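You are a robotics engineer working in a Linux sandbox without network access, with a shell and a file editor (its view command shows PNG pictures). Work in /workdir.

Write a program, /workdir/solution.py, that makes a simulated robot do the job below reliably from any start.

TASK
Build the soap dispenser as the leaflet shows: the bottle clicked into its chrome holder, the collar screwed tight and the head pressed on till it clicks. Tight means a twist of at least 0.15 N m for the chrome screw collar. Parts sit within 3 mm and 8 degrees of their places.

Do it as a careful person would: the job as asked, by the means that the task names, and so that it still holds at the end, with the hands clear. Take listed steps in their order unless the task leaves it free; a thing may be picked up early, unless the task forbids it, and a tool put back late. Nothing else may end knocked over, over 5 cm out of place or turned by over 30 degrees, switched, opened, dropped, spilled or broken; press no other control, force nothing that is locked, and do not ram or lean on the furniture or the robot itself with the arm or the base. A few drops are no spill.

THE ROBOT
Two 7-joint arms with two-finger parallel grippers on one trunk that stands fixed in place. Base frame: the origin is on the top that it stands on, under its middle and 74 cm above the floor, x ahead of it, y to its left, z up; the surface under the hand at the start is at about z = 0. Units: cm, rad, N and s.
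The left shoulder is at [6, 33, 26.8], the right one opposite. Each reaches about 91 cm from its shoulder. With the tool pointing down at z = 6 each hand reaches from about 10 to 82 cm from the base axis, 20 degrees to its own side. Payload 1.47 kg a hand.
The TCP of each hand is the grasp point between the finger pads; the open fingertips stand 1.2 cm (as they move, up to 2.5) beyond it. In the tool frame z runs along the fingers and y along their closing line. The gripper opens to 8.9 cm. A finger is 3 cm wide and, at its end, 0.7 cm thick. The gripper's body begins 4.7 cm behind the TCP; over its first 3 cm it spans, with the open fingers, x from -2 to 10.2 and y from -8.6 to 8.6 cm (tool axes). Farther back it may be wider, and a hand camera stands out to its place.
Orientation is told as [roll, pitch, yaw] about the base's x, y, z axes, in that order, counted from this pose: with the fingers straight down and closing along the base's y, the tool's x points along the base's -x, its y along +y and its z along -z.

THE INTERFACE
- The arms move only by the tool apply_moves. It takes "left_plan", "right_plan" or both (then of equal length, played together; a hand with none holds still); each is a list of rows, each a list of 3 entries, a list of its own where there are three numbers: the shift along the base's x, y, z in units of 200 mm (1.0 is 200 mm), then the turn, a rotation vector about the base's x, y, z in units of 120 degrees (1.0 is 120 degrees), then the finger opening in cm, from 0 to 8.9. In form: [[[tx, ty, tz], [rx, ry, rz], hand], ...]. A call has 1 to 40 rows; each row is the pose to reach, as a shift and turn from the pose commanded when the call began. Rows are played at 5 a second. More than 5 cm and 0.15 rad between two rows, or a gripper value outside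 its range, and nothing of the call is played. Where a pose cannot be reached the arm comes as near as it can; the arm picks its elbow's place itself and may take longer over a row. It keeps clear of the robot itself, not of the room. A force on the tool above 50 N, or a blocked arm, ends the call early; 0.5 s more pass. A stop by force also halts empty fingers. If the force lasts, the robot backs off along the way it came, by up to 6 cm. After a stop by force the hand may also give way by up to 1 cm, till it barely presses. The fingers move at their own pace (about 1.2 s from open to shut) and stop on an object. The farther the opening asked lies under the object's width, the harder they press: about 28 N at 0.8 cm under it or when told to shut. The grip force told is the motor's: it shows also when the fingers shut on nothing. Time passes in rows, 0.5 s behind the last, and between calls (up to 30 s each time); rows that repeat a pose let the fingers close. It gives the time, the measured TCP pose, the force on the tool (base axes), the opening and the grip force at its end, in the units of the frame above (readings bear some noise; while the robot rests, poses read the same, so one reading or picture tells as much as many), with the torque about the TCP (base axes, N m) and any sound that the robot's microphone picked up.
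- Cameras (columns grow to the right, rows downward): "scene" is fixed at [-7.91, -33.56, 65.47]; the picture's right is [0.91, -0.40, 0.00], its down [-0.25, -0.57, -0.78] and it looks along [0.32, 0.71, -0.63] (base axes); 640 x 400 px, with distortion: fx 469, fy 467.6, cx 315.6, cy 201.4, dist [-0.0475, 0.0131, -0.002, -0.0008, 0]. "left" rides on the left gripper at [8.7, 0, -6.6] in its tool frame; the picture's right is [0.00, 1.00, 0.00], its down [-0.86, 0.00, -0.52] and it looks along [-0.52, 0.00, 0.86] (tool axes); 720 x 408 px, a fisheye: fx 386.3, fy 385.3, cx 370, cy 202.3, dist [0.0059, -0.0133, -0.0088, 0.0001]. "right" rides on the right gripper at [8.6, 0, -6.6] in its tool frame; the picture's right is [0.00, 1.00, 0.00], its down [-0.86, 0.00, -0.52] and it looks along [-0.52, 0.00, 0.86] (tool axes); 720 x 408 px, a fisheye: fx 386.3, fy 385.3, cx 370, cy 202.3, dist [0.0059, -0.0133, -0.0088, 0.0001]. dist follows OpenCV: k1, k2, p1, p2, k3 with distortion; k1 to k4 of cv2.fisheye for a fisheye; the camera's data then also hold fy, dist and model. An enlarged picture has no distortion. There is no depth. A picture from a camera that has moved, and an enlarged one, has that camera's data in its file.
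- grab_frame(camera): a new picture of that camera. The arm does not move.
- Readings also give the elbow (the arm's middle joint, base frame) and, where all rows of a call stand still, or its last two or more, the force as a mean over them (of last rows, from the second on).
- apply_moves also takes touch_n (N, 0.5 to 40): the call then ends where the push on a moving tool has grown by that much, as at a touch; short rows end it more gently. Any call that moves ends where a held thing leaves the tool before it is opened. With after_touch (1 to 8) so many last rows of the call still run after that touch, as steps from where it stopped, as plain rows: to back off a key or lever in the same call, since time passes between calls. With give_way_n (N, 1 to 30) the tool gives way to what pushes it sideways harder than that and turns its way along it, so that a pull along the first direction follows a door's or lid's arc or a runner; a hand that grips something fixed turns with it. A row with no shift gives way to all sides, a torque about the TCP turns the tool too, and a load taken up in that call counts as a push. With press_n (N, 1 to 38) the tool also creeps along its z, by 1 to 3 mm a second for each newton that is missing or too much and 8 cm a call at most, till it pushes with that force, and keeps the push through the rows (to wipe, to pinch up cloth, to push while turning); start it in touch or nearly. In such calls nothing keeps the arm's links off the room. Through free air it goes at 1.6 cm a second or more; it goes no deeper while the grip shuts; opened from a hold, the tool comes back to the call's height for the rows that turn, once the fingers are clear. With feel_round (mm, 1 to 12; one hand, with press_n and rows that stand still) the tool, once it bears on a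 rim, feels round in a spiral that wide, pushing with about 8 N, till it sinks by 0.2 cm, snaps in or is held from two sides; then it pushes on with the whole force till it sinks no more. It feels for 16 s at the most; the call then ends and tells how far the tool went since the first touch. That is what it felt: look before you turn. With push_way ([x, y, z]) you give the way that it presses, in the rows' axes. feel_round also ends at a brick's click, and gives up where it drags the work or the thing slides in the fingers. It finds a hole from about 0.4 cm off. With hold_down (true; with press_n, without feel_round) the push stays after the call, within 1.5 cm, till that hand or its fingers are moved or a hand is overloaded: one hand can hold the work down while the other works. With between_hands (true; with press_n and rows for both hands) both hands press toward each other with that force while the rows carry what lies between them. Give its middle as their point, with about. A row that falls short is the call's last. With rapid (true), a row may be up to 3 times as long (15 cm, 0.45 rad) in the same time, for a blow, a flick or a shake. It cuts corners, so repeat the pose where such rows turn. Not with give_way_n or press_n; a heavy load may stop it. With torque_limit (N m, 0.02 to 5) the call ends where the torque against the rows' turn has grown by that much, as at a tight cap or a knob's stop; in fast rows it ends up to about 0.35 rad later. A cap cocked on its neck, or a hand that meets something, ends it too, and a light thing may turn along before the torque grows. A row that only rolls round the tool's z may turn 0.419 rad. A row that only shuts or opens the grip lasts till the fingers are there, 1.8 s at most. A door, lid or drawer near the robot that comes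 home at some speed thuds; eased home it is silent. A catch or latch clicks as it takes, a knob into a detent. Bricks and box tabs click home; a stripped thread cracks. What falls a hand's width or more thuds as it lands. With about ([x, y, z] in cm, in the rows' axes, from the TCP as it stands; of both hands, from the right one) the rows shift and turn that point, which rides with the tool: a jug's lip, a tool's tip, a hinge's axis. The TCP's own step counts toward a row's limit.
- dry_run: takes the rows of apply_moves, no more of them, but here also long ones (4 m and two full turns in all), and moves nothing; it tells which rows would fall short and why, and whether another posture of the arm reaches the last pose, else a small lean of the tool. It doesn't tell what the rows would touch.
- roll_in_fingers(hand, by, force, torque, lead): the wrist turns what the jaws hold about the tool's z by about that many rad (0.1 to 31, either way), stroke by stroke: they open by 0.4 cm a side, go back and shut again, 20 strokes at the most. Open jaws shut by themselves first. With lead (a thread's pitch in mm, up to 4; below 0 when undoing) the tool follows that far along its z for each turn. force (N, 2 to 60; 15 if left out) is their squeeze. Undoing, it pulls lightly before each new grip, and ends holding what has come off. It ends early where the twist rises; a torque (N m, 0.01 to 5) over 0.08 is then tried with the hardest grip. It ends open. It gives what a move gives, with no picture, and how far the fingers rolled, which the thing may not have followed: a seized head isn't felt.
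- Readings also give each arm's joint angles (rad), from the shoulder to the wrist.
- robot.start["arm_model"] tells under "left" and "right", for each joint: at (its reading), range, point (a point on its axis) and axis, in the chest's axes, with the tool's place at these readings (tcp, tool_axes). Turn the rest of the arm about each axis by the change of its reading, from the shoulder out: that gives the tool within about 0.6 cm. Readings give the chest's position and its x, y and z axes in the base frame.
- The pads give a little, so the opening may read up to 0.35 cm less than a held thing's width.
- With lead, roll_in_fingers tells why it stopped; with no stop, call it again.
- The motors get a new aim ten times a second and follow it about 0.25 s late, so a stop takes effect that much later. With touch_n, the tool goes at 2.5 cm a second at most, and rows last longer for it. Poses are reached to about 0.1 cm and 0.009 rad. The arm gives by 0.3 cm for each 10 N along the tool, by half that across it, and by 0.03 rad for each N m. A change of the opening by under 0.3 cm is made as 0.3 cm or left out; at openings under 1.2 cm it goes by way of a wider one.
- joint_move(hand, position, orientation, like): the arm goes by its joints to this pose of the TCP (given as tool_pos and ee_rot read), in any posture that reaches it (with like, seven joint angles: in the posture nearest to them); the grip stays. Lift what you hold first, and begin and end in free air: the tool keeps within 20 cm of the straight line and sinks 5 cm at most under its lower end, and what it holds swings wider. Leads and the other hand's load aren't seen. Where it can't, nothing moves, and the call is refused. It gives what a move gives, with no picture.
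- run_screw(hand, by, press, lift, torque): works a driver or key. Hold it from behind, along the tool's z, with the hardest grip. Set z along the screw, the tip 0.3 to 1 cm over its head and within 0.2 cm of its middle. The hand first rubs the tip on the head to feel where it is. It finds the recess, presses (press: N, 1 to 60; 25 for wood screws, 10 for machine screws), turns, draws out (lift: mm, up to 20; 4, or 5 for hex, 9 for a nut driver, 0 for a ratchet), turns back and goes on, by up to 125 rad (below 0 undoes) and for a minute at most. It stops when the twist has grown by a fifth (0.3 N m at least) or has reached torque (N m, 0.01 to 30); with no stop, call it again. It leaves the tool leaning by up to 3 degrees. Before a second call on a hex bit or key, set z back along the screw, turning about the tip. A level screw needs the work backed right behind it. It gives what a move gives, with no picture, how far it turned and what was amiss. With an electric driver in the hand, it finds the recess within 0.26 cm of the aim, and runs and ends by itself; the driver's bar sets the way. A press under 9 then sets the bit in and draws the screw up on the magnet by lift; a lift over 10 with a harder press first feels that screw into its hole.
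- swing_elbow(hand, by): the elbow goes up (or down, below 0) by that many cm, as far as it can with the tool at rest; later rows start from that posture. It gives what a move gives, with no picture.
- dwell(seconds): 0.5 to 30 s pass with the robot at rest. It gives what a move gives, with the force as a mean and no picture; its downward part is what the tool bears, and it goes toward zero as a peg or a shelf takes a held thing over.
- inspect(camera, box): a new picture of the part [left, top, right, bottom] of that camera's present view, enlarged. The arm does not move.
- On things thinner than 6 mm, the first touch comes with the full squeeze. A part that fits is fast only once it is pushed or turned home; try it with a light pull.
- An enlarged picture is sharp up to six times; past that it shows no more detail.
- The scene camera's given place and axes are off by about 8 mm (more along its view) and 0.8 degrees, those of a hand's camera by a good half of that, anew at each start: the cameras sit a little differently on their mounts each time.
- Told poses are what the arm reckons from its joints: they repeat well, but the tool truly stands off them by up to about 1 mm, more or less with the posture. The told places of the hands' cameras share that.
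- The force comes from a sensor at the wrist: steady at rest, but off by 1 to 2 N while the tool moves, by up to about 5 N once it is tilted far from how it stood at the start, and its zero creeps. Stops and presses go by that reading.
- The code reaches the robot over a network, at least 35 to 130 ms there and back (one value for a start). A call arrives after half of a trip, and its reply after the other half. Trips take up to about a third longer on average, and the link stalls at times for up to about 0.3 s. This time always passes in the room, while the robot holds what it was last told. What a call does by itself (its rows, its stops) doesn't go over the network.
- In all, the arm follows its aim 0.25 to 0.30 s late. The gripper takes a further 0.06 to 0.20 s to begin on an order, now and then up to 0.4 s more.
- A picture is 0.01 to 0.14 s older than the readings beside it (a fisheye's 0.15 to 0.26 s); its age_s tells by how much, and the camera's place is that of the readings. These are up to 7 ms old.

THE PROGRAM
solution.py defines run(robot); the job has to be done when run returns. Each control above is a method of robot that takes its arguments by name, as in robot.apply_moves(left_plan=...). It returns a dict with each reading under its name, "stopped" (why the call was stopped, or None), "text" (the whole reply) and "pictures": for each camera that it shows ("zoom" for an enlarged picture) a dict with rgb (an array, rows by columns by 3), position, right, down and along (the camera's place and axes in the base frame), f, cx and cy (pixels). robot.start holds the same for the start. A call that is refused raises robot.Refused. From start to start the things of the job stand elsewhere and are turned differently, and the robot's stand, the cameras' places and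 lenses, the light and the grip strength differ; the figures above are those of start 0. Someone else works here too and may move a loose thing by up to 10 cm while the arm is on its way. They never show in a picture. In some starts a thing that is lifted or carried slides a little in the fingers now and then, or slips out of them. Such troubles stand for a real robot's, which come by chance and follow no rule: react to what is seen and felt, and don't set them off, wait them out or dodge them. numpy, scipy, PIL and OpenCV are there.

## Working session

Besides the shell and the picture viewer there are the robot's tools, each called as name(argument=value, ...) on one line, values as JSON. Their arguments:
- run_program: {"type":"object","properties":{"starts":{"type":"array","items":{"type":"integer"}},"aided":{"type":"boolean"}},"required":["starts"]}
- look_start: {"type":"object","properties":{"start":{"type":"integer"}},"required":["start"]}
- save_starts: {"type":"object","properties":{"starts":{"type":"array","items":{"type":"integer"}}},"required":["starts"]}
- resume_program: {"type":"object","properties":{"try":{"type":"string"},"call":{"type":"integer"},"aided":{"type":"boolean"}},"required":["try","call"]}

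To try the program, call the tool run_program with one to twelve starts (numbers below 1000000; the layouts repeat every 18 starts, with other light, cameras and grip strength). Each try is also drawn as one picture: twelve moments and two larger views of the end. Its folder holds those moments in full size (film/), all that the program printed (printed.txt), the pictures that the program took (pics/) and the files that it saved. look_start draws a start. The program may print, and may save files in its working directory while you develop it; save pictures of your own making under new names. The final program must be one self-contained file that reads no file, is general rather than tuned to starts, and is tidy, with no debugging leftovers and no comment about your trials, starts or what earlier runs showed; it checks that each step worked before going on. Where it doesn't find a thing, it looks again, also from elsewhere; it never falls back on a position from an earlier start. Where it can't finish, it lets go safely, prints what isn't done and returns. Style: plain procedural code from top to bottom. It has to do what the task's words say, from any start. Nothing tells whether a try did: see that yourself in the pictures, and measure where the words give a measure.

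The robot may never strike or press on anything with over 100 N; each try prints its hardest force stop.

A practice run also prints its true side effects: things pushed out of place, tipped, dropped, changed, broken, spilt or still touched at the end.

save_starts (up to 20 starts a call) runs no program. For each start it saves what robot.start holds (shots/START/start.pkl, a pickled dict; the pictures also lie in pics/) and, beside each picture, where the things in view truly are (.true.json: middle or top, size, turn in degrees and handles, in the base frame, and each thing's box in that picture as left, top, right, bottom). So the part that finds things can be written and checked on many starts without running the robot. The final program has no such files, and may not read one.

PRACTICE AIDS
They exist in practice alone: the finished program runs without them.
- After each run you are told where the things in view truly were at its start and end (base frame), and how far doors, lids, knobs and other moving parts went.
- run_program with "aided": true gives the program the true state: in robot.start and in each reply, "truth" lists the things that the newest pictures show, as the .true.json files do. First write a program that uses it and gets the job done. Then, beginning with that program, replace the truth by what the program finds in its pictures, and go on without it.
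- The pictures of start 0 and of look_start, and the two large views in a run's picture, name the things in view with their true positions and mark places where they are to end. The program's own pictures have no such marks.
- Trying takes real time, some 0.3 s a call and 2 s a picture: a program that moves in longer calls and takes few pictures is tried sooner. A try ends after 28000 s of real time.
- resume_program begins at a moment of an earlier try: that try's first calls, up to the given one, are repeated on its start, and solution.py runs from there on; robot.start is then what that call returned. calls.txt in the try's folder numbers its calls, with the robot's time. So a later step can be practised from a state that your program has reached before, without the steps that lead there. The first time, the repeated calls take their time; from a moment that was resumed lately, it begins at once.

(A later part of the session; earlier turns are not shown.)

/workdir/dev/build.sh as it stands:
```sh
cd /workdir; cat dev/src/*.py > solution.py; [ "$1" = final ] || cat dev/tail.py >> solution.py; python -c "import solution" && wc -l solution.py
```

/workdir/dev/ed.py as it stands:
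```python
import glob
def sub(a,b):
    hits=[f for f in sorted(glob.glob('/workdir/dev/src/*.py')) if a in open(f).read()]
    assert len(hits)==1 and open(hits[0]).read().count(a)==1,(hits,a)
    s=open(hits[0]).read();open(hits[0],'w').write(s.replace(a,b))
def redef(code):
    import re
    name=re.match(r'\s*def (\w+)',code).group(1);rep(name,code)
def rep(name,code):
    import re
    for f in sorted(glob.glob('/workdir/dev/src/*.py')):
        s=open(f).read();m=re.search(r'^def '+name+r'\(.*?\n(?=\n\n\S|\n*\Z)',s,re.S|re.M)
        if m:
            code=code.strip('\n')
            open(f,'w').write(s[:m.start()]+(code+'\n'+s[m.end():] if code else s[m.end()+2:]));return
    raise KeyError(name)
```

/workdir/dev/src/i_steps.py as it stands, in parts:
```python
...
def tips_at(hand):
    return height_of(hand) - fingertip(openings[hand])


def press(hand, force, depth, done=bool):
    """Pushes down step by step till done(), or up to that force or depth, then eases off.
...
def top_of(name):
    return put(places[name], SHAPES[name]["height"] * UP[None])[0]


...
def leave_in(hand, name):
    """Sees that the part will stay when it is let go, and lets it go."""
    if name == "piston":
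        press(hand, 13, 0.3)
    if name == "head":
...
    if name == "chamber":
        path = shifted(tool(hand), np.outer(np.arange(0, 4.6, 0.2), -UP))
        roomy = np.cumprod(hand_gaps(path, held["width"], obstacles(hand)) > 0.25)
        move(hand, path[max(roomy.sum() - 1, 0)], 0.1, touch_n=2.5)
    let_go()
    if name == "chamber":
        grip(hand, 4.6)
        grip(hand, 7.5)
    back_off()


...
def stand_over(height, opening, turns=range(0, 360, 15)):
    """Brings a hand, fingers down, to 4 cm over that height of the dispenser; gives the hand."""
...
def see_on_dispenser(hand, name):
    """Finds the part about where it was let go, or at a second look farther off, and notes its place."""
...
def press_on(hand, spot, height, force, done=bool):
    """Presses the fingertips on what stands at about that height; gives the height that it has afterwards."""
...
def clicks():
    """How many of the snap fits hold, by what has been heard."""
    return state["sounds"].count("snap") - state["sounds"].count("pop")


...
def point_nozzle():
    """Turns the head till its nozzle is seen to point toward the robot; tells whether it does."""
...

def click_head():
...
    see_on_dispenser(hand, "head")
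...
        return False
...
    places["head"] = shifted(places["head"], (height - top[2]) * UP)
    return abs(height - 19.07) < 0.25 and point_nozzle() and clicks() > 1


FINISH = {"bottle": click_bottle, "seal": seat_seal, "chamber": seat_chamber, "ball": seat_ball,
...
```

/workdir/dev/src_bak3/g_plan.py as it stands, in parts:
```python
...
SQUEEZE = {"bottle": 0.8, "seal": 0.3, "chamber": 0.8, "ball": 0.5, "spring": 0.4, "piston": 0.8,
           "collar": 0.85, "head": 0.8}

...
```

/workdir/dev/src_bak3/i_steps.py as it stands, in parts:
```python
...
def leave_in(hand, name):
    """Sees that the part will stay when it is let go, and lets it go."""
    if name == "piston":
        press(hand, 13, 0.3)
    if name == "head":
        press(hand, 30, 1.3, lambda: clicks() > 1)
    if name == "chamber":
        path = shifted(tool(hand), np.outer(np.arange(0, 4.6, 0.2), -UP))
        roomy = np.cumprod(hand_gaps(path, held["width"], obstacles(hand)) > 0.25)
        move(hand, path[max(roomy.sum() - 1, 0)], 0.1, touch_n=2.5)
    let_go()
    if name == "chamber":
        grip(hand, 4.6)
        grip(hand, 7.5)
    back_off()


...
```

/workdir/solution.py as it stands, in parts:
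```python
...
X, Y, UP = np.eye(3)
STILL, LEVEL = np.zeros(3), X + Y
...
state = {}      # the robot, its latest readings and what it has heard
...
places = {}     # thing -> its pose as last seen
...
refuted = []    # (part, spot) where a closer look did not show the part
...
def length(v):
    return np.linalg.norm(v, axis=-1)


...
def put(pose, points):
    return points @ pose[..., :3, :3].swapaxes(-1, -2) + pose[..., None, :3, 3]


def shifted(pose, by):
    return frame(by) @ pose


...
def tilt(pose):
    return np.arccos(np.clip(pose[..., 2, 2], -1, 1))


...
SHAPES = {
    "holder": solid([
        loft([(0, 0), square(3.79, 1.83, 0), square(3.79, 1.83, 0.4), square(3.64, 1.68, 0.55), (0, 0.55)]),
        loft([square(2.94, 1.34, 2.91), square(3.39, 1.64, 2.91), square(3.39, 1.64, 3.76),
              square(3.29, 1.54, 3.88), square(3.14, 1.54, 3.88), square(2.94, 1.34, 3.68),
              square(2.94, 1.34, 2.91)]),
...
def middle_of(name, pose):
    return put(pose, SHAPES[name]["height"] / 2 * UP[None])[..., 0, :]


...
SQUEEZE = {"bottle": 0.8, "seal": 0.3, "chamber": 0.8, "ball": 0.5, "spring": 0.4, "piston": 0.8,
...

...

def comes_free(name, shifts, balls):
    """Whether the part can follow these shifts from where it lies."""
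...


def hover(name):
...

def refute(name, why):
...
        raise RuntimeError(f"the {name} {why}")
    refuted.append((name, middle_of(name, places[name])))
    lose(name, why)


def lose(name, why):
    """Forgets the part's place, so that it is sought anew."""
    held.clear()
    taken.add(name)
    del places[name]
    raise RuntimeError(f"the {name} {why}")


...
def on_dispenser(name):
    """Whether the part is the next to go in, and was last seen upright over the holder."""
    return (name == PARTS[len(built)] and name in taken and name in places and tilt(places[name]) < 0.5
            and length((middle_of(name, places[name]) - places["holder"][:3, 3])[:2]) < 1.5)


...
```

```bash
cd /workdir; grep -c "set upright between" dev/src/i_steps.py; cat > /tmp/e2.py <<'EOF'
exec(open('/workdir/dev/ed.py').read())
redef('''
def comes_free(name, shifts, balls):
    """Whether the part can follow these shifts from where it lies."""
    part, gaps = cKDTree(put(places[name], SHAPES[name]["skin"])), []
    for shift in (STILL, *shifts[2:]):
        centres, radii = balls[:, :3] - shift, balls[:, 3]
        near = length(centres - centres.clip(part.mins, part.maxes)) - radii < 0.7
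        gaps.append((part.query(centres[near])[0] - radii[near]).min(initial=0.7))
    return min(gaps[1:]) > min(0.2, gaps[0] - 0.03 + 0.1 * (gaps[0] < 0.1)) and gaps[-1] > 0.6
''')
sub('''"collar": 0.85, "head": 0.8}''','''"collar": 0.85, "head": 1.6}''')
sub('''        press(hand, 30, 1.3, lambda: clicks() > 1)
''','''        squeeze = state[hand + "_gripper_force"]
        press(hand, 30, 1.3, lambda: clicks() > 1 or state[hand + "_gripper_force"] < 0.85 * squeeze)
''')
redef('''
def click_head():
    hand = stand_over(20, 1.3)
    see_on_dispenser(hand, "head")
    top, spot = top_of("head"), top_of("collar")
    if tilt(places["head"]) > 0.35 or length((top - spot)[:2]) > 1.1:
        return False
    height = press_on(hand, spot, top[2] + 0.3, 40, lambda: clicks() > 1 and tips_at(hand) < 19.3)
    places["head"] = shifted(places["head"], (height - top[2]) * UP)
    return abs(height - 19.07) < 0.25 and point_nozzle() and clicks() > 1
''')
redef('''
def refute(name, why):
    if on_dispenser(name):
        raise RuntimeError(f"the {name} {why}")
    refuted.append((name, middle_of(name, places[name])))
    lose(name, why)
''')
EOF
python /tmp/e2.py; bash dev/build.sh; tail -5 solution.py
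```

```text
1
2083 solution.py
    except BaseException:
        say(traceback.format_exc()); raise
    finally:
        say("END cpu", round(time.process_time()), "real", round(time.time() - _d["t0"]))
        pickle.dump(_d["shots"], open("shots.pkl", "wb"))
```

run_program(starts=[18,19,20,22,24,25,26,27,29,30,33,35], aided=true)

```text
start 18: the program ran to its end; ended at 930 s after 900 calls; force stops 0; side effects: none; picture: runs/040_start18/film.png
truly, at the start (base frame, cm): blue neck seal middle [28.0, 31.1, 0.5], turned 54.0 degrees; white pump chamber middle [9.2, 17.7, 1.0], turned -171.0 degrees; steel valve ball middle [14.3, 2.6, 2.5], turned -77.0 degrees; steel pump spring middle [15.4, 9.9, 1.3], turned 132.0 degrees; green pump piston middle [19.4, 1.0, 4.2], turned -77.0 degrees; frosted square bottle middle [22.3, 41.1, 2.9], turned 3.0 degrees; chrome screw collar middle [33.1, 46.6, 1.7], turned 88.0 degrees; chrome pump head middle [29.1, 18.4, 1.4], turned -174.0 degrees; leaflet middle [48.9, 22.0, 13.3], turned -96.0 degrees; wash bag middle [38.5, 74.1, 6.3], turned -6.0 degrees; pump parts board middle [18.3, -3.6, 4.4], turned -77.0 degrees
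truly, at the end (base frame, cm): blue neck seal middle [20.0, 21.0, 11.7], turned -6.0 degrees; white pump chamber middle [20.0, 21.0, 7.0], turned -55.0 degrees; steel valve ball middle [20.0, 21.0, 8.7], turned 47.0 degrees; steel pump spring middle [20.0, 21.0, 9.8], turned 66.0 degrees; green pump piston middle [20.0, 21.0, 14.0], turned -179.0 degrees; frosted square bottle middle [20.0, 21.0, 6.2], turned -4.0 degrees; chrome screw collar middle [20.0, 21.0, 12.0], turned 0.0 degrees; chrome pump head middle [18.4, 21.0, 17.8], turned -91.0 degrees; wash bag middle [38.4, -31.8, 6.3], turned 6.0 degrees
Mishap: the seal has slipped out of the fingers
The dispenser is built.

start 19: the program ran to its end; ended at 846 s after 693 calls; force stops 0; side effects: none; picture: runs/040_start19/film.png
truly, at the start (base frame, cm): blue neck seal middle [41.7, 24.3, 0.5], turned -21.0 degrees; white pump chamber middle [31.0, 20.4, 2.6], turned -128.0 degrees; steel valve ball middle [15.4, 11.0, 2.5], turned -82.0 degrees; steel pump spring middle [23.5, 14.4, 0.8], turned 106.0 degrees; green pump piston middle [20.4, 8.9, 4.2], turned -82.0 degrees; frosted square bottle middle [39.2, 37.9, 2.9], turned -94.0 degrees; chrome screw collar middle [38.8, 15.5, 1.7], turned 153.0 degrees; chrome pump head middle [30.5, 6.9, 1.4], turned -51.0 degrees; leaflet middle [60.2, 15.4, 13.3], turned -95.0 degrees; wash bag middle [48.5, 74.1, 6.3], turned -6.0 degrees; pump parts board middle [18.8, 4.4, 4.4], turned -82.0 degrees; wash bag middle [48.4, -31.8, 6.3], turned 6.0 degrees
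truly, at the end (base frame, cm): blue neck seal middle [30.0, 21.0, 11.7], turned -41.0 degrees; white pump chamber middle [30.0, 21.0, 7.0], turned -122.0 degrees; steel pump spring middle [30.0, 21.1, 9.8], turned -51.0 degrees; green pump piston middle [30.0, 21.0, 14.0], turned -101.0 degrees; frosted square bottle middle [30.0, 21.0, 6.2], turned 86.0 degrees; chrome screw collar middle [30.0, 21.0, 12.0], turned 141.0 degrees; chrome pump head middle [28.3, 21.0, 17.8], turned -91.0 degrees
The dispenser is built.

start 20: the program ran to its end; ended at 1131 s after 980 calls; force stops 0; side effects: none; picture: runs/040_start20/film.png
truly, at the start (base frame, cm): blue neck seal middle [31.8, 38.0, 0.5], turned 35.0 degrees; white pump chamber middle [31.3, 16.8, 1.0], turned -66.0 degrees; steel valve ball middle [18.3, 3.8, 2.5], turned -110.0 degrees; steel pump spring middle [13.3, -11.2, 2.1], turned -146.0 degrees; green pump piston middle [21.6, -0.5, 4.2], turned -110.0 degrees; frosted square bottle middle [25.9, 56.6, 2.9], turned 61.0 degrees; chrome screw collar middle [4.7, 18.1, 1.7], turned 142.0 degrees; chrome pump head middle [13.7, 14.1, 1.4], turned -136.0 degrees; leaflet middle [50.6, 27.2, 13.3], turned -91.0 degrees; pump parts board middle [18.1, -3.6, 4.4], turned -110.0 degrees; wash bag middle [38.5, 74.1, 6.3], turned -6.0 degrees; wash bag middle [38.4, -31.8, 6.3], turned 6.0 degrees
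truly, at the end (base frame, cm): blue neck seal middle [20.0, 21.0, 11.8], turned -33.0 degrees; white pump chamber middle [20.0, 21.1, 7.0], turned -136.0 degrees; steel valve ball middle [20.0, 21.1, 8.7], turned -117.0 degrees; steel pump spring middle [20.0, 21.0, 9.8], turned -42.0 degrees; green pump piston middle [20.0, 21.0, 14.0], turned 163.0 degrees; frosted square bottle middle [20.0, 21.0, 6.2], turned -4.0 degrees; chrome screw collar middle [20.0, 21.0, 12.0], turned 176.0 degrees; chrome pump head middle [18.3, 21.0, 17.8], turned -90.0 degrees; wash bag middle [38.4, -31.8, 6.3], turned 6.0 degrees
Mishap: the spring does not lie as it seemed to
The dispenser is built.

start 22: the program ran to its end; ended at 836 s after 728 calls; force stops 0; side effects: none; picture: runs/040_start22/film.png
truly, at the start (base frame, cm): blue neck seal middle [35.9, -28.2, 0.5], turned 27.0 degrees; white pump chamber middle [19.0, -30.0, 1.0], turned -124.0 degrees; steel valve ball middle [19.9, -41.4, 2.5], turned -100.0 degrees; steel pump spring middle [21.8, -14.9, 1.3], turned 75.0 degrees; green pump piston middle [23.9, -45.0, 4.2], turned -100.0 degrees; frosted square bottle middle [14.3, 1.9, 2.9], turned -70.0 degrees; chrome screw collar middle [15.2, -16.4, 1.7], turned 111.0 degrees; chrome pump head middle [38.6, -20.3, 1.4], turned -161.0 degrees; leaflet middle [55.3, -13.9, 13.3], turned -84.0 degrees; pump parts board middle [21.0, -48.7, 4.4], turned -100.0 degrees; wash bag middle [43.4, -76.8, 6.3], turned 6.0 degrees; wash bag middle [43.5, 29.1, 6.3], turned -6.0 degrees
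truly, at the end (base frame, cm): blue neck seal middle [25.0, -24.0, 11.8], turned 39.0 degrees; white pump chamber middle [25.0, -24.0, 7.0], turned -160.0 degrees; steel pump spring middle [25.0, -24.0, 9.8], turned -3.0 degrees; green pump piston middle [25.0, -24.0, 14.0], turned -78.0 degrees; frosted square bottle middle [25.0, -24.0, 6.2], turned 86.0 degrees; chrome screw collar middle [25.0, -24.0, 12.0], turned 110.0 degrees; chrome pump head middle [23.3, -24.0, 17.8], turned -89.0 degrees; pump parts board middle [21.0, -48.7, 4.4], turned -100.0 degrees
The dispenser is built.

start 24: the program ran to its end; ended at 898 s after 718 calls; force stops 0; side effects: none; picture: runs/040_start24/film.png
truly, at the start (base frame, cm): blue neck seal middle [28.2, -0.1, 0.5], turned -139.0 degrees; white pump chamber middle [41.0, -41.1, 1.0], turned -145.0 degrees; steel valve ball middle [17.4, -21.7, 2.5], turned -83.0 degrees; steel pump spring middle [27.0, -46.1, 1.3], turned 43.0 degrees; green pump piston middle [22.3, -24.0, 4.2], turned -83.0 degrees; frosted square bottle middle [12.4, 10.8, 2.9], turned -42.0 degrees; chrome screw collar middle [27.2, 8.2, 1.7], turned -31.0 degrees; chrome pump head middle [12.6, -2.3, 1.4], turned -66.0 degrees; leaflet middle [50.5, -1.6, 13.3], turned -90.0 degrees; wash bag middle [38.4, -61.8, 6.3], turned 6.0 degrees; pump parts board middle [20.6, -28.4, 4.4], turned -83.0 degrees
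truly, at the end (base frame, cm): blue neck seal middle [20.0, -8.9, 11.7], turned -157.0 degrees; white pump chamber middle [20.0, -9.0, 7.0], turned -139.0 degrees; steel valve ball middle [20.0, -9.0, 8.7], turned -150.0 degrees; steel pump spring middle [20.1, -9.0, 9.8], turned 68.0 degrees; green pump piston middle [20.0, -9.0, 14.0], turned -102.0 degrees; frosted square bottle middle [20.0, -9.0, 6.2], turned 1.0 degrees; chrome screw collar middle [20.0, -9.0, 12.0], turned -57.0 degrees; chrome pump head middle [18.3, -8.9, 17.9], turned -92.0 degrees; wash bag middle [38.5, 44.1, 6.3], turned -6.0 degrees; wash bag middle [38.4, -61.8, 6.3], turned 6.0 degrees
Mishap: the piston is not home
Mishap: the piston is not where it was seen
The dispenser is built.

start 25: the program did not end by itself; ended at 50 s after 35 calls; force stops 0; side effects: none; picture: runs/040_start25/film.png
truly, at the start (base frame, cm): blue neck seal middle [38.4, 14.6, 0.5], turned -30.0 degrees; white pump chamber middle [23.8, 0.7, 1.0], turned 109.0 degrees; steel valve ball middle [10.6, -7.5, 2.5], turned -50.0 degrees; green pump piston middle [16.0, -6.7, 4.2], turned -50.0 degrees; frosted square bottle middle [31.4, 30.8, 2.9], turned -162.0 degrees; chrome screw collar middle [15.9, 22.0, 1.7], turned 84.0 degrees; chrome pump head middle [28.2, 16.6, 1.4], turned -13.0 degrees; leaflet middle [54.6, 10.8, 13.3], turned -93.0 degrees; wash bag middle [38.5, 64.1, 6.3], turned -6.0 degrees; pump parts board middle [17.0, -11.4, 4.4], turned -50.0 degrees; wash bag middle [38.4, -41.8, 6.3], turned 6.0 degrees
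truly, at the end (base frame, cm): blue neck seal middle [38.4, 14.6, 0.5], turned -30.0 degrees; white pump chamber middle [23.8, 0.7, 1.0], turned 109.0 degrees; steel valve ball middle [10.6, -7.5, 2.5], turned -50.0 degrees; steel pump spring middle [8.0, 4.1, 1.3], turned -145.0 degrees; green pump piston middle [16.0, -6.7, 4.2], turned -50.0 degrees; frosted square bottle middle [31.4, 30.8, 2.9], turned -162.0 degrees; chrome screw collar middle [15.9, 22.0, 1.7], turned 84.0 degrees; chrome pump head middle [28.2, 16.6, 1.4], turned -13.0 degrees; pump parts board middle [17.0, -11.4, 4.4], turned -50.0 degrees

start 26: the program ran to its end; ended at 837 s after 684 calls; force stops 0; side effects: none; picture: runs/040_start26/film.png
truly, at the start (base frame, cm): blue neck seal middle [44.1, 52.1, 0.5], turned 139.0 degrees; white pump chamber middle [19.7, 5.4, 1.0], turned -92.0 degrees; steel valve ball middle [38.6, 19.7, 2.5], turned -95.0 degrees; steel pump spring middle [13.4, 21.5, 1.3], turned 176.0 degrees; green pump piston middle [42.9, 16.6, 4.2], turned -95.0 degrees; frosted square bottle middle [33.7, 35.0, 2.9], turned 59.0 degrees; chrome screw collar middle [46.7, 33.1, 1.7], turned -178.0 degrees; chrome pump head middle [46.7, -10.3, 1.4], turned -4.0 degrees; pump parts board middle [40.4, 12.6, 4.4], turned -95.0 degrees; leaflet middle [63.6, 22.7, 13.3], turned -96.0 degrees; wash bag middle [48.5, 74.1, 6.3], turned -6.0 degrees; wash bag middle [48.4, -31.8, 6.3], turned 6.0 degrees
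truly, at the end (base frame, cm): blue neck seal middle [30.0, 21.0, 11.8], turned 76.0 degrees; white pump chamber middle [30.0, 21.0, 7.0], turned -164.0 degrees; steel valve ball middle [30.0, 21.0, 8.7], turned -95.0 degrees; steel pump spring middle [30.0, 21.0, 9.8], turned -135.0 degrees; green pump piston middle [30.0, 20.9, 14.0], turned -99.0 degrees; frosted square bottle middle [30.0, 21.0, 6.2], turned -94.0 degrees; chrome screw collar middle [30.0, 21.0, 12.0], turned 139.0 degrees; chrome pump head middle [28.3, 20.9, 17.8], turned -91.0 degrees
The dispenser is built.

start 27: the program ran to its end; ended at 940 s after 815 calls; force stops 0; side effects: none; picture: runs/040_start27/film.png
truly, at the start (base frame, cm): blue neck seal middle [14.2, 56.7, 0.5], turned -112.0 degrees; white pump chamber middle [17.1, 31.0, 1.0], turned 153.0 degrees; steel valve ball middle [20.3, 10.5, 2.5], turned -123.0 degrees; steel pump spring middle [19.5, 3.5, 2.1], turned -19.0 degrees; green pump piston middle [22.6, 5.6, 4.2], turned -123.0 degrees; frosted square bottle middle [30.2, 36.0, 2.9], turned -97.0 degrees; chrome screw collar middle [43.3, 52.3, 1.7], turned -100.0 degrees; chrome pump head middle [12.4, 20.2, 1.4], turned 45.0 degrees; leaflet middle [54.1, 15.4, 13.3], turned -86.0 degrees; pump parts board middle [18.5, 3.3, 4.4], turned -123.0 degrees; wash bag middle [43.5, 79.1, 6.3], turned -6.0 degrees; wash bag middle [43.4, -26.8, 6.3], turned 6.0 degrees
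truly, at the end (base frame, cm): blue neck seal middle [25.0, 26.0, 11.8], turned 152.0 degrees; white pump chamber middle [25.0, 26.0, 7.0], turned -27.0 degrees; steel valve ball middle [25.0, 26.0, 8.7], turned -177.0 degrees; steel pump spring middle [25.0, 25.9, 9.8], turned -11.0 degrees; green pump piston middle [24.9, 26.0, 14.0], turned -98.0 degrees; frosted square bottle middle [25.0, 26.0, 6.2], turned -94.0 degrees; chrome screw collar middle [25.0, 26.0, 12.0], turned -156.0 degrees; chrome pump head middle [23.3, 26.0, 17.8], turned -89.0 degrees
The dispenser is built.

start 29: the program ran to its end; ended at 845 s after 732 calls; force stops 0; side effects: none; picture: runs/040_start29/film.png
truly, at the start (base frame, cm): blue neck seal middle [21.4, 2.4, 0.5], turned -105.0 degrees; white pump chamber middle [30.4, -20.2, 0.9], turned -156.0 degrees; steel valve ball middle [20.2, -23.3, 2.5], turned -92.0 degrees; steel pump spring middle [5.1, -17.7, 1.3], turned -22.0 degrees; green pump piston middle [24.7, -26.3, 4.2], turned -92.0 degrees; frosted square bottle middle [10.7, -6.4, 2.9], turned -119.0 degrees; chrome screw collar middle [27.7, 10.5, 1.7], turned 28.0 degrees; chrome pump head middle [18.8, -15.7, 1.4], turned 85.0 degrees; leaflet middle [53.4, -3.3, 13.3], turned -93.0 degrees; pump parts board middle [22.4, -30.4, 4.4], turned -92.0 degrees; wash bag middle [38.4, -61.8, 6.3], turned 6.0 degrees
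truly, at the end (base frame, cm): blue neck seal middle [20.0, -9.0, 11.8], turned -109.0 degrees; white pump chamber middle [20.0, -9.0, 7.0], turned 20.0 degrees; steel valve ball middle [20.0, -9.0, 8.7], turned 100.0 degrees; steel pump spring middle [20.0, -9.0, 9.8], turned -53.0 degrees; green pump piston middle [20.0, -9.0, 14.0], turned -81.0 degrees; frosted square bottle middle [20.0, -9.0, 6.2], turned 87.0 degrees; chrome screw collar middle [20.0, -9.0, 12.0], turned 12.0 degrees; chrome pump head middle [18.3, -8.9, 17.8], turned -94.0 degrees; wash bag middle [38.5, 44.1, 6.3], turned -6.0 degrees; wash bag middle [38.4, -61.8, 6.3], turned 6.0 degrees
The dispenser is built.

start 30: the program ran to its end; ended at 926 s after 877 calls; force stops 0; side effects: none; picture: runs/040_start30/film.png
truly, at the start (base frame, cm): blue neck seal middle [9.8, 18.1, 0.5], turned -52.0 degrees; white pump chamber middle [31.2, -23.3, 1.0], turned -23.0 degrees; steel valve ball middle [16.2, -25.0, 2.5], turned -92.0 degrees; steel pump spring middle [19.8, -8.8, 1.8], turned 120.0 degrees; green pump piston middle [20.8, -27.9, 4.2], turned -92.0 degrees; frosted square bottle middle [14.8, 6.4, 2.9], turned 70.0 degrees; chrome screw collar middle [28.1, 12.8, 1.7], turned 114.0 degrees; chrome pump head middle [10.6, -8.5, 1.4], turned 130.0 degrees; leaflet middle [53.9, -19.0, 13.3], turned -84.0 degrees; pump parts board middle [18.4, -32.1, 4.4], turned -92.0 degrees; wash bag middle [38.4, -61.8, 6.3], turned 6.0 degrees
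truly, at the end (base frame, cm): blue neck seal middle [20.0, -9.0, 11.8], turned -130.0 degrees; white pump chamber middle [20.0, -9.1, 7.0], turned -85.0 degrees; steel valve ball middle [20.0, -9.1, 8.7], turned -101.0 degrees; steel pump spring middle [20.0, -9.0, 9.8], turned 134.0 degrees; green pump piston middle [20.0, -9.0, 14.0], turned -81.0 degrees; frosted square bottle middle [20.0, -9.0, 6.2], turned -3.0 degrees; chrome screw collar middle [20.0, -9.0, 12.0], turned 108.0 degrees; chrome pump head middle [18.4, -9.1, 17.8], turned -90.0 degrees; wash bag middle [38.5, 44.1, 6.3], turned -6.0 degrees; wash bag middle [38.4, -61.8, 6.3], turned 6.0 degrees
The dispenser is built.

start 33: the program did not end by itself; ended at 47 s after 35 calls; force stops 0; side effects: none; picture: runs/040_start33/film.png
truly, at the start (base frame, cm): blue neck seal middle [30.5, -6.0, 0.5], turned -176.0 degrees; white pump chamber middle [49.7, -42.4, 1.0], turned -34.0 degrees; steel valve ball middle [27.6, -33.7, 2.5], turned -84.0 degrees; steel pump spring middle [15.8, -31.1, 1.3], turned -63.0 degrees; green pump piston middle [32.5, -35.9, 4.2], turned -84.0 degrees; frosted square bottle middle [14.6, -10.1, 2.9], turned -178.0 degrees; chrome screw collar middle [48.5, -11.3, 1.7], turned -8.0 degrees; chrome pump head middle [44.8, -25.7, 1.4], turned -121.0 degrees; leaflet middle [64.0, -8.2, 13.3], turned -86.0 degrees; pump parts board middle [30.8, -40.4, 4.4], turned -84.0 degrees; wash bag middle [48.4, -71.8, 6.3], turned 6.0 degrees
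truly, at the end (base frame, cm): blue neck seal middle [30.5, -6.0, 0.5], turned -176.0 degrees; white pump chamber middle [49.7, -42.4, 1.0], turned -34.0 degrees; steel valve ball middle [27.6, -33.7, 2.5], turned -84.0 degrees; steel pump spring middle [15.8, -31.1, 1.3], turned -63.0 degrees; green pump piston middle [32.5, -35.9, 4.2], turned -84.0 degrees; frosted square bottle middle [14.6, -10.1, 2.9], turned -178.0 degrees; chrome screw collar middle [48.5, -11.3, 1.7], turned -8.0 degrees; chrome pump head middle [44.8, -25.7, 1.4], turned -121.0 degrees

start 35: the program ran to its end; ended at 902 s after 759 calls; force stops 0; side effects: none; picture: runs/040_start35/film.png
truly, at the start (base frame, cm): blue neck seal middle [44.2, 13.5, 0.5], turned 166.0 degrees; white pump chamber middle [17.3, -7.3, 1.0], turned 5.0 degrees; steel valve ball middle [39.0, 2.4, 2.5], turned -90.0 degrees; steel pump spring middle [17.8, 8.2, 1.3], turned -69.0 degrees; green pump piston middle [43.6, -0.4, 4.2], turned -90.0 degrees; frosted square bottle middle [21.6, 21.9, 2.9], turned 53.0 degrees; chrome screw collar middle [20.4, 32.8, 1.7], turned 158.0 degrees; chrome pump head middle [38.3, 20.2, 1.4], turned -113.0 degrees; pump parts board middle [41.3, -4.6, 4.4], turned -90.0 degrees; leaflet middle [62.1, 13.2, 13.3], turned -85.0 degrees
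truly, at the end (base frame, cm): blue neck seal middle [30.0, 11.0, 11.8], turned 147.0 degrees; white pump chamber middle [30.0, 11.0, 7.0], turned -63.0 degrees; steel valve ball middle [30.0, 11.0, 8.7], turned -61.0 degrees; steel pump spring middle [30.0, 11.0, 9.8], turned -97.0 degrees; green pump piston middle [30.0, 11.0, 14.0], turned -80.0 degrees; frosted square bottle middle [30.0, 11.0, 6.2], turned -4.0 degrees; chrome screw collar middle [30.0, 11.0, 12.0], turned 118.0 degrees; chrome pump head middle [28.3, 11.0, 17.8], turned -91.0 degrees; wash bag middle [48.4, -41.8, 6.3], turned 6.0 degrees
Mishap: the bottle is not where it was seen
Mishap: the hand met something on its way to the bottle
Mishap: the hand met something on its way to the collar
The dispenser is built.
```

```bash
cd /workdir; for s in 25 33; do ls -la runs/040_start$s; cat runs/040_start$s/printed.txt | tail; tail -4 runs/040_start$s/log.txt; tail -3 runs/040_start$s/calls.txt; done; grep -h "bags [0-9]" runs/040_*/log.txt; grep -h END runs/040_*/log.txt; free -m; cat /sys/fs/cgroup/memory.max /sys/fs/cgroup/memory.peak /sys/fs/cgroup/memory.events 2>/dev/null
```

```text
total 1376
drwxr-xr-x  4 agent agent    4096 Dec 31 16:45 .
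drwxr-xr-x 91 agent agent    4096 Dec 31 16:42 ..
-rw-r--r--  1 agent agent     679 Jan  1  1970 calls.txt
drwxr-xr-x  2 agent agent    4096 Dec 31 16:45 film
-rw-r--r--  1 agent agent 1280248 Jan  1  1970 film.png
-rw-r--r--  1 agent agent    1693 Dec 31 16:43 log.txt
drwxr-xr-x  2 agent agent    4096 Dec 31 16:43 pics
-rw-r--r--  1 agent agent       0 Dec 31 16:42 printed.txt
-rw-r--r--  1 agent agent   98375 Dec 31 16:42 solution.py
[30]   . calibrate/grip/play r [27.01, -2.96, 41.81] F [-0.4, 0.1, 0.2] Mz 0.04 o 1.83 0.0   
[32]   . calibrate/grip/play r [27.01, -2.96, 41.81] F [-0.2, 0.0, 0.2] Mz 0.02 o 4.53 0.0   
[34]   . calibrate/grip/play r [27.01, -2.96, 41.8] F [-0.2, -0.1, 0.3] Mz 0.01 o 8.87 0.1   
[35] fit_mount right 0.49 (0s)
33 47.7 s inspect
34 49.5 s apply_moves
35 49.5 s inspect
total 1384
drwxr-xr-x  4 agent agent    4096 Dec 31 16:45 .
drwxr-xr-x 91 agent agent    4096 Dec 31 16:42 ..
-rw-r--r--  1 agent agent     679 Jan  1  1970 calls.txt
drwxr-xr-x  2 agent agent    4096 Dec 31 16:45 film
-rw-r--r--  1 agent agent 1289938 Jan  1  1970 film.png
-rw-r--r--  1 agent agent    1695 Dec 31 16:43 log.txt
drwxr-xr-x  2 agent agent    4096 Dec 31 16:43 pics
-rw-r--r--  1 agent agent       0 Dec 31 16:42 printed.txt
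-rw-r--r--  1 agent agent   98375 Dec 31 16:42 solution.py
[30]   . calibrate/grip/play r [27.0, -2.99, 41.86] F [0.9, 0.1, 0.2] Mz -0.07 o 1.82 0.0   
[32]   . calibrate/grip/play r [27.01, -3.0, 41.86] F [1.1, 0.2, 0.1] Mz -0.09 o 4.49 0.2   
[34]   . calibrate/grip/play r [27.0, -3.0, 41.85] F [0.6, 0.3, 0.1] Mz -0.05 o 8.88 0.1   
[35] fit_mount right 0.51 (0s)
33 45.0 s inspect
34 46.6 s apply_moves
35 46.7 s inspect
      bags 342 (37s)
      bags 354 (12s)
      bags 246 (56s)
      bags 330 (52s)
      bags 420 (38s)
      bags 441 (54s)
      bags 243 (37s)
      bags 267 (39s)
      bags 432 (41s)
      bags 438 (40s)
      bags 312 (39s)
      bags 312 (18s)
[900] END cpu 170 real 1625
[693] END cpu 161 real 1523
[980] END cpu 231 real 1880
[728] END cpu 141 real 1495
[718] END cpu 224 real 1599
[684] END cpu 108 real 1461
[815] END cpu 133 real 1580
[732] END cpu 158 real 1610
[877] END cpu 178 real 1669
[759] END cpu 190 real 1551
               total        used        free      shared  buff/cache   available
Mem:            3984         384        3305          13         525        3599
Swap:              0           0           0
```

```bash
cd /workdir; cat dev/src/c_vision.py dev/src/d_search.py
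```

```text
# ---------------------------------------------------------------- edges in pictures

def prepared(raw, hand, tool, opening):
    """A picture with its gradients, the nearest edge to each pixel and a map of what blocks the view."""
    smooth = cv2.GaussianBlur(np.float32(raw["rgb"]), (0, 0), 0.9)
    light = 8 * (cv2.GaussianBlur(smooth, (0, 0), 8) + 60)
    dx, dy = cv2.Sobel(smooth, -1, 1, 0) / light, cv2.Sobel(smooth, -1, 0, 1) / light
    grain = max(0.004, float(np.median(np.hypot(dx, dy).max(2))))
    edges = cv2.Canny(np.int16(30 * dx / grain), np.int16(30 * dy / grain), 100, 160, L2gradient=True)
    gap, nearest = distance_transform_edt(edges == 0, return_indices=True)
    edge = np.square(dx + 1j * dy).mean(2)[tuple(nearest)]
    return dict(rgb=raw["rgb"], f=raw["f"], centre=np.array([raw["cx"], raw["cy"]], np.float32) - 0.5,
                hand=hand, tool=tool, opening=opening, dx=dx, dy=dy, gap=np.float32(gap), slant=np.angle(edge),
                depth=np.full(gap.shape, np.inf, np.float32), weight=abs(edge) / (abs(edge) + 0.02 ** 2))


def to_camera(picture):
    return inverse(picture["tool"] @ mounts[picture["hand"]])


def pixels(picture, points):
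    return points[..., :2] * (picture["f"] / np.maximum(points[..., 2:], 0.5)) + picture["centre"]


def cover(picture, faces, rim=1):
    """Enters faces, given in the camera's frame, into the picture's depth map."""
    faces, layer = faces[faces[..., 2].min(1) > 0.5], picture["depth"].copy()
    for face in faces[np.argsort(-faces[..., 2].max(1))]:
        corners = np.int32(pixels(picture, face).round())
        cv2.fillConvexPoly(layer, corners, face[:, 2].max())
        cv2.polylines(layer, [corners], True, face[:, 2].max(), rim)
    picture["depth"] = np.minimum(layer, picture["depth"])


def cover_balls(picture, balls):
    """Enters balls (x, y, z, radius) into the picture's depth map."""
    points = put(to_camera(picture), balls[:, :3])
    layer = picture["depth"].copy()
    for point, radius in zip(points, balls[:, 3]):
        if point[2] > 2 * radius:
            spot = np.int32(pixels(picture, point)).tolist()
            cv2.circle(layer, spot, int(picture["f"] * radius * length(point) / point[2] ** 2), point[2] - radius, -1)
    picture["depth"] = np.minimum(layer, picture["depth"])


def cover_hand(picture):
    faces = solid([block(low, high) for low, high in hand_boxes(picture["opening"])[:5]], 2)["faces"]
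    cover(picture, put(inverse(mounts[picture["hand"]]), np.vstack([faces, faces * [1, -1, 1]])), 9)
    return picture


def in_view(picture, points):
    """Rows and columns of points in the camera's frame, and whether the picture shows them."""
    rows, columns = picture["depth"].shape
    spot = (pixels(picture, points) + 0.5).astype(np.int32)
    row, column = spot[..., 1].clip(2, rows - 3), spot[..., 0].clip(2, columns - 3)
    shown = (row == spot[..., 1]) & (column == spot[..., 0]) & (points[..., 2] > 1)
    return row, column, shown & (points[..., 2] < picture["depth"][row, column])


def visible_edges(shape, eye):
    """Indices of the shape's outline and crease points that the eye sees. Faint creases show only from nearby."""
    rays = shape["points"] - eye
    one, other = (rays * shape["one"]).sum(1) < 0, (rays * shape["other"]).sum(1) < 0
    crease = shape["flatness"] < (0.88 if length(eye) < 34 else 0.84)
    index = np.nonzero((one != other) | (crease & one))[0]
    offset = ((shape["faces"][:, 0] - eye) * shape["normals"]).sum(1)
    facing = offset < 0
    corners, rays = shape["faces"][facing] - eye, np.float32(rays[index])
    hidden = rays @ np.float32(shape["normals"][facing].T) < np.float32(offset[facing] - 0.01)
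    for k in range(4):
        hidden &= rays @ np.float32(np.cross(corners[:, k - 1], corners[:, k]).T) <= 0
    return index[~hidden.any(1)]


def edge_offsets(picture, shape, pose, reach):
    """Seeks the picture's edges beside those of a shape, whose pose is in the camera's frame.

    Gives the shape's points, their normals in the picture, and each edge's offset and weight.
    Normals and offsets are scaled so that the reach counts as one.
    """
    index = visible_edges(shape, inverse(pose)[:3, 3])
    index = index[in_view(picture, put(pose, shape["points"][index]))[2]]
    if len(index) < 8:
        return np.zeros((0, 3)), np.zeros((0, 2)), np.zeros(0), np.zeros(0)
    points = put(pose, shape["points"][index])
    spot = pixels(picture, points)
    along = unit(pixels(picture, points + 0.01 * shape["tangents"][index] @ pose[:3, :3].T) - spot)
    normal = np.c_[-along[:, 1], along[:, 0]]
    reach = max(2.0, picture["f"] * min(0.014, reach / points[:, 2].mean()))
    steps = np.arange(-int(reach) - 1, int(reach) + 2)
    lines = np.float32(spot[:, None] + steps[:, None] * normal[:, None])
    dx, dy = (cv2.remap(picture[key], lines, None, cv2.INTER_LINEAR) for key in ("dx", "dy"))
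    nx, ny = normal.T[..., None, None]
    across, askew = length(dx * nx + dy * ny), length(dy * nx - dx * ny)[:, 1:-1]
    before, here, after = across[:, :-2], across[:, 1:-1], across[:, 2:]
    weight = ((here >= before) & (here > after) & (here > 2 * askew)) * here ** 2 / (here ** 2 + 0.012 ** 2)
    best = np.arange(len(index)), (weight * here ** 0.3 * np.exp(-1.5 * (steps[1:-1] / reach) ** 2)).argmax(1)
    between = 0.5 * (before - after)[best] / ((before - 2 * here + after)[best] - 1e-9)
    return points, normal / reach, (steps[best[1] + 1] + between.clip(-0.5, 0.5)) / reach, weight[best]


def adjust(sightings, spread, reaches):
    """The change that best lays shapes on their edges; sightings(change) lists (picture, shape, pose)."""
    change, prior = np.zeros(len(spread)), 1 / (np.square(spread) + 1e-12)
    for reach in reaches:
        normal_matrix, pull = np.diag(prior), -prior * change
        varied = [sightings(change + 1e-4 * step) for step in np.eye(len(change))]
        for k, (picture, shape, pose) in enumerate(sightings(change)):
            points, normal, offset, weight = edge_offsets(picture, shape, pose, reach)
            moved = put(np.array([other[k][2] for other in varied]) @ inverse(pose), points)
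            slope = ((pixels(picture, moved) - pixels(picture, points)) * normal).sum(2) / 1e-4
            weight = weight / (1 + (offset / 0.4) ** 2)
            normal_matrix += slope * weight @ slope.T
            pull += slope @ (weight * offset)
        change = change + np.linalg.solve(normal_matrix, pull)
    return change


def fit(name, pose, pictures, spread, reach=0.2, axes=EYE):
    """Refines a thing's pose. Spread: how far it may shift along and turn about the given axes."""
    shape, local = SHAPES[name], inverse(axes) @ pose
    cameras = [to_camera(picture) @ axes for picture in pictures]

    def sightings(change):
        moved = nudged(local, change, shape["height"] / 2)
        return [(picture, shape, camera @ moved) for picture, camera in zip(pictures, cameras)]

    return axes @ nudged(local, adjust(sightings, spread, np.geomspace(reach, 0.04, 8)), shape["height"] / 2)


def sketches(shape, eyes):
    """For each eye, the indices of 96 of the shape's edge points that are visible from about there."""
    rays = eyes - shape["height"] / 2 * UP
    keys = np.c_[3 * unit(rays), np.log(length(rays))].round() @ [1, 8, 64, 512]
    keys, first, which = np.unique(keys, return_index=True, return_inverse=True)
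    for key, eye in zip(keys, eyes[first]):
        if key not in shape["sketches"]:
            index = visible_edges(shape, eye)
            index = index[spaced(unit(shape["points"][index] - eye) * length(eye), 0.2)]
            shape["sketches"][key] = np.resize(random.permutation(index), 96)
    return np.array([shape["sketches"][key] for key in keys])[which]


def matches(picture, shape, poses, slack, count=96):
    """For poses in the camera's frame: the share of the shape that lies along edges, and the share in view."""
    found, shown = np.zeros((2, len(poses)))
    middle = put(poses, shape["height"] / 2 * UP[None])[:, 0]
    framed = np.nonzero(abs(pixels(picture, middle) / picture["gap"].shape[::-1] - 0.5).max(1) < 0.75)[0]
    for start in range(0, len(framed), 2000):
        some = framed[start:start + 2000]
        pose = np.float32(poses[some])
        index = sketches(shape, inverse(pose)[:, :3, 3])[:, :count]
        points = put(pose, np.float32(shape["points"])[index])
        along = np.float32(shape["tangents"])[index] @ pose[:, :3, :3].swapaxes(1, 2)
        along = along * points[..., 2:] - points * along[..., 2:]
        row, column, seen = in_view(picture, points)
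        reach = np.maximum(np.float32(slack * picture["f"]) / points[..., 2], 1.5)
        alike = -np.cos(2 * np.arctan2(along[..., 1], along[..., 0]) - picture["slant"][row, column])
        alike *= picture["weight"][row, column]
        found[some] = (seen * alike * np.exp(-np.square(picture["gap"][row, column] / reach))).mean(1)
        shown[some] = seen.mean(1)
    return found, shown


def likeness(name, poses, pictures, slack, count=96):
    """How well the pictures show the thing at each pose, from 0 to about 1."""
    found, shown = np.stack([matches(p, SHAPES[name], to_camera(p) @ poses, slack, count) for p in pictures], 1)
    whole = np.minimum(1, 1.5 * shown.max(0)) if name != "leaflet" else 1
    return whole * found.sum(0) / (shown.sum(0) + 0.4)


def climb(rate, pose, spread, slack, height=0.0):
    """Tries poses round the best one so far, ever nearer and with ever less slack."""
    for scale in np.geomspace(1, 0.15, 6):
        changes = random.normal(size=(120, 6)) * spread * scale
        changes[0] = 0
        tries = nudged(pose, changes, height)
        pose = tries[rate(tries, slack * scale).argmax()]
    return pose


def fit_mount(hand, pictures):
    """Finds how the camera sits on its hand from pictures of the fingers; tells how well they fit."""
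    shapes = [finger_shape(picture["opening"]) for picture in pictures]

    def rate(tries, slack):
        return np.mean([matches(p, shape, inverse(tries), slack)[0] for p, shape in zip(pictures, shapes)], 0)

    def sightings(change):
        return [(p, shape, inverse(nudged(rough, change))) for p, shape in zip(pictures, shapes)]

    tries = shifted(CAMERA_MOUNT, random.normal(size=(4000, 3)) * 0.55)
    tries = tries[np.argsort(-rate(tries, 0.2))[:5]]
    tries = np.array([climb(rate, one, [0.15] * 3 + [0] * 3, 0.2) for one in tries])
    rough = tries[rate(tries, 0.05).argmax()]
    mounts[hand] = nudged(rough, adjust(sightings, [0.5] * 3 + [0.02] * 3, np.geomspace(0.12, 0.02, 10)))
    return rate(mounts[hand][None], 0.03)[0]


# ---------------------------------------------------------------- finding things

PARTS = ("bottle", "seal", "chamber", "ball", "spring", "piston", "collar", "head")
ROUND = ("seal", "chamber", "ball", "spring", "piston", "collar")
ON_BOARD = {"ball": frame([-7.0, -2.4, 1.9]), "piston": frame([-4.2, 2.2, 0.8])}

# thing -> the tilts, in degrees, at which it may come to rest; the plainest things first
RESTS = {"holder": (0,), "leaflet": (0,), "board": (0,), "seal": (0, 180), "collar": (0, 90, 150),
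         "chamber": (83, 66, 180), "head": (0, 180, 74, -74), "bottle": (90, 0), "piston": (94,),
         "spring": (0, 90), "ball": (0,)}
USUAL_SCORE = {"holder": 0.42, "leaflet": 0.48, "board": 0.46, "seal": 0.6, "collar": 0.44, "chamber": 0.5,
               "head": 0.44, "bottle": 0.26, "piston": 0.45, "spring": 0.38, "ball": 0.3}


def middle_of(name, pose):
    return put(pose, SHAPES[name]["height"] / 2 * UP[None])[..., 0, :]


def resting(name, degrees):
    """The thing's pose at that tilt on the table, with its middle over the origin. The head rolls onto its nozzle."""
    pose = frame(axes=turn(degrees * DEGREE * Y)) @ yawed((name == "head") * 0.2 * np.sin(degrees * DEGREE))
    points = put(pose, SHAPES[name]["points"])
    return shifted(pose, -points.min(0) - np.ptp(points, axis=0) * [0.5, 0.5, 0])


def floor_under(spots):
    """The height of the table, the board or the holder's tray at these spots."""
    height = np.zeros(len(spots))
    for name, half, top in (("board", (9.5, 4.5), 0.8), ("holder", (3.7, 3.7), 0.55)):
        if name in places:
            height[(abs(put(inverse(places[name]), spots)[:, :2]) < half).all(1)] = top
    return height


def lies_free(name, pose):
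    """Whether the thing is too far from all others to lean or lie on them."""
    if name in ON_BOARD and name not in taken:
        return True
    own = cKDTree(put(pose, SHAPES[name]["skin"])[:, :2])
    others = [put(places[other], SHAPES[other]["skin"]) for other in places if other not in (name, "stand")]
    return all(own.query(points[:, :2], distance_upper_bound=1)[0].min() > 0.3 for points in others)


def neck_shown(pose, pictures):
    """The share of the bottle's neck that is thick with edges: its thread tells it from the bottom."""
    neck, busy, seen = SHAPES["bottle"]["skin"], 0.0, 0.1
    neck = put(pose, neck[neck[:, 2] > 9.2] * [0.7, 0.7, 1])
    for picture in pictures:
        points = put(to_camera(picture), neck)
        row, column, shown = in_view(picture, points)
        near = picture["gap"][row, column] * points[:, 2] < 0.3 * picture["f"]
        busy, seen = busy + np.mean(shown * near * picture["weight"][row, column]), seen + shown.mean()
    return busy / seen


def polished(name, pose, pictures, shift, angle):
    """A rough pose made exact, after its score. Height and tilt stay unless the pictures say otherwise."""
    def rate(tries, slack):
        return likeness(name, tries, pictures, slack)

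    results = []
    for spread, doubt in (([shift, shift, 0, 0, 0, angle], 0), ([shift, shift, 0.5, 0.1, 0.1, angle], 0.03)):
        pose = fit(name, climb(rate, pose, spread, 1.2 * shift, SHAPES[name]["height"] / 2), pictures, spread)
        points = put(pose, SHAPES[name]["skin"])
        doubt += 0.3 * max(0, floor_under(points).min() - points[:, 2].min() - 0.1)
        if name == "bottle":
            doubt += 0.3 * (0.6 - neck_shown(pose, pictures))
        results.append((rate(pose[None], 0.08)[0] - doubt, pose))
        if name not in PARTS or lies_free(name, pose):
            break
    return max(results, key=lambda result: result[0])


def guesses(name, degrees, pictures, low, high):
    """Scores and poses of the thing at one tilt, from a search over its turns and an area of the table."""
    rest = resting(name, degrees)
    size = length(put(rest, SHAPES[name]["points"])[:, :2]).max()
    step = 0.25 + 0.07 * size
    spots = np.mgrid[low[0]:high[0]:step, low[1]:high[1]:step, 0:1].reshape(3, -1).T
    spots[:, 2] = floor_under(spots)
    busy = np.full(len(spots), 100 * (name == "leaflet"))
    for picture in pictures:
        points = put(to_camera(picture), spots + 1.5 * UP)
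        row, column, shown = in_view(picture, points)
        busy += shown * np.where(picture["gap"][row, column] * points[:, 2] < min(size, 4) * picture["f"], 1, -2)
    spots = spots[(busy > 0) & (cdist(spots, [[0, 0, 0], [6, 33, 0], [6, -33, 0]]).min(1) > 6)]
    turns = np.arange(0, np.pi if name == "holder" else 2 * np.pi, 1.7 * step / size)
    if name in ROUND and degrees % 180 == 0:
        turns = turns[:1]
    if name == "leaflet":
        turns = turns[np.sin(turns) < -0.8]
    turned = yawed(turns) @ rest
    rough = np.array([likeness(name, shifted(one, spots), pictures, step, 24) for one in turned])
    which, where = np.unravel_index(np.argsort(-rough, axis=None)[:3000], rough.shape)
    poses = shifted(turned[which], spots[where])
    scores = likeness(name, poses, pictures, step)
    found = []
    while len(found) < 8 and scores.max(initial=0) > 0.1:
        best = scores.argmax()
        found.append(polished(name, poses[best], pictures, step, step / size))
        if name == "bottle" and degrees:
            found.append(polished(name, found[-1][1] @ frame(8.6 * UP, FINGERS_DOWN), pictures, step, step / size))
        alike = np.cos(turns[which] - turns[which[best]]) > 0.5
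        scores[alike & (length(spots[where] - spots[where[best]]) < 0.8 + size / 4)] = 0
    return found


def cover_thing(pictures, name):
    """Marks what a known thing hides, and its edges as explained."""
    for picture in pictures:
        pose, shape = to_camera(picture) @ places[name], SHAPES[name]
        points = put(pose, shape["points"][visible_edges(shape, inverse(pose)[:3, 3])])
        for spot in pixels(picture, points[in_view(picture, points)[2]]):
            cv2.circle(picture["weight"], np.int32(spot).tolist(), 4 if name in PARTS else 5, 0.25, -1)
        nearness, rim = (0.3, 15) if name == "leaflet" else (1, 1)
        cover(picture, nearness * put(pose, shape["faces"]), rim)


def find_bags(pictures):
    """Balls that enclose the large, strongly coloured things other than the board."""
    spots = np.mgrid[-9:70:2, -85:85:2, 0:1].reshape(3, -1).T * 1.0
    votes = np.zeros(len(spots))
    for picture in pictures:
        shade = np.log(cv2.blur(np.float32(picture["rgb"]), (5, 5)) + 10)
        coloured = np.uint8(np.ptp(shade - np.median(shade[picture["gap"] > 20], axis=0), axis=2) > 0.55)
        for operation, width in ((cv2.MORPH_OPEN, 15), (cv2.MORPH_CLOSE, 61), (cv2.MORPH_OPEN, 61)):
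            coloured = cv2.morphologyEx(coloured, operation, np.ones((width, width), np.uint8))
        row, column, shown = in_view(picture, put(to_camera(picture), spots + 7 * UP))
        shown &= np.isinf(picture["depth"][row, column])
        votes += shown * (coloured[row, column] - 0.45)
    if "board" in places:
        votes *= length(spots - places["board"][:3, 3]) > 15
    return np.array([(x, y, z, 2.8) for x, y, _ in spots[votes > 0] for z in (2, 6.5, 11)]).reshape(-1, 4)
```

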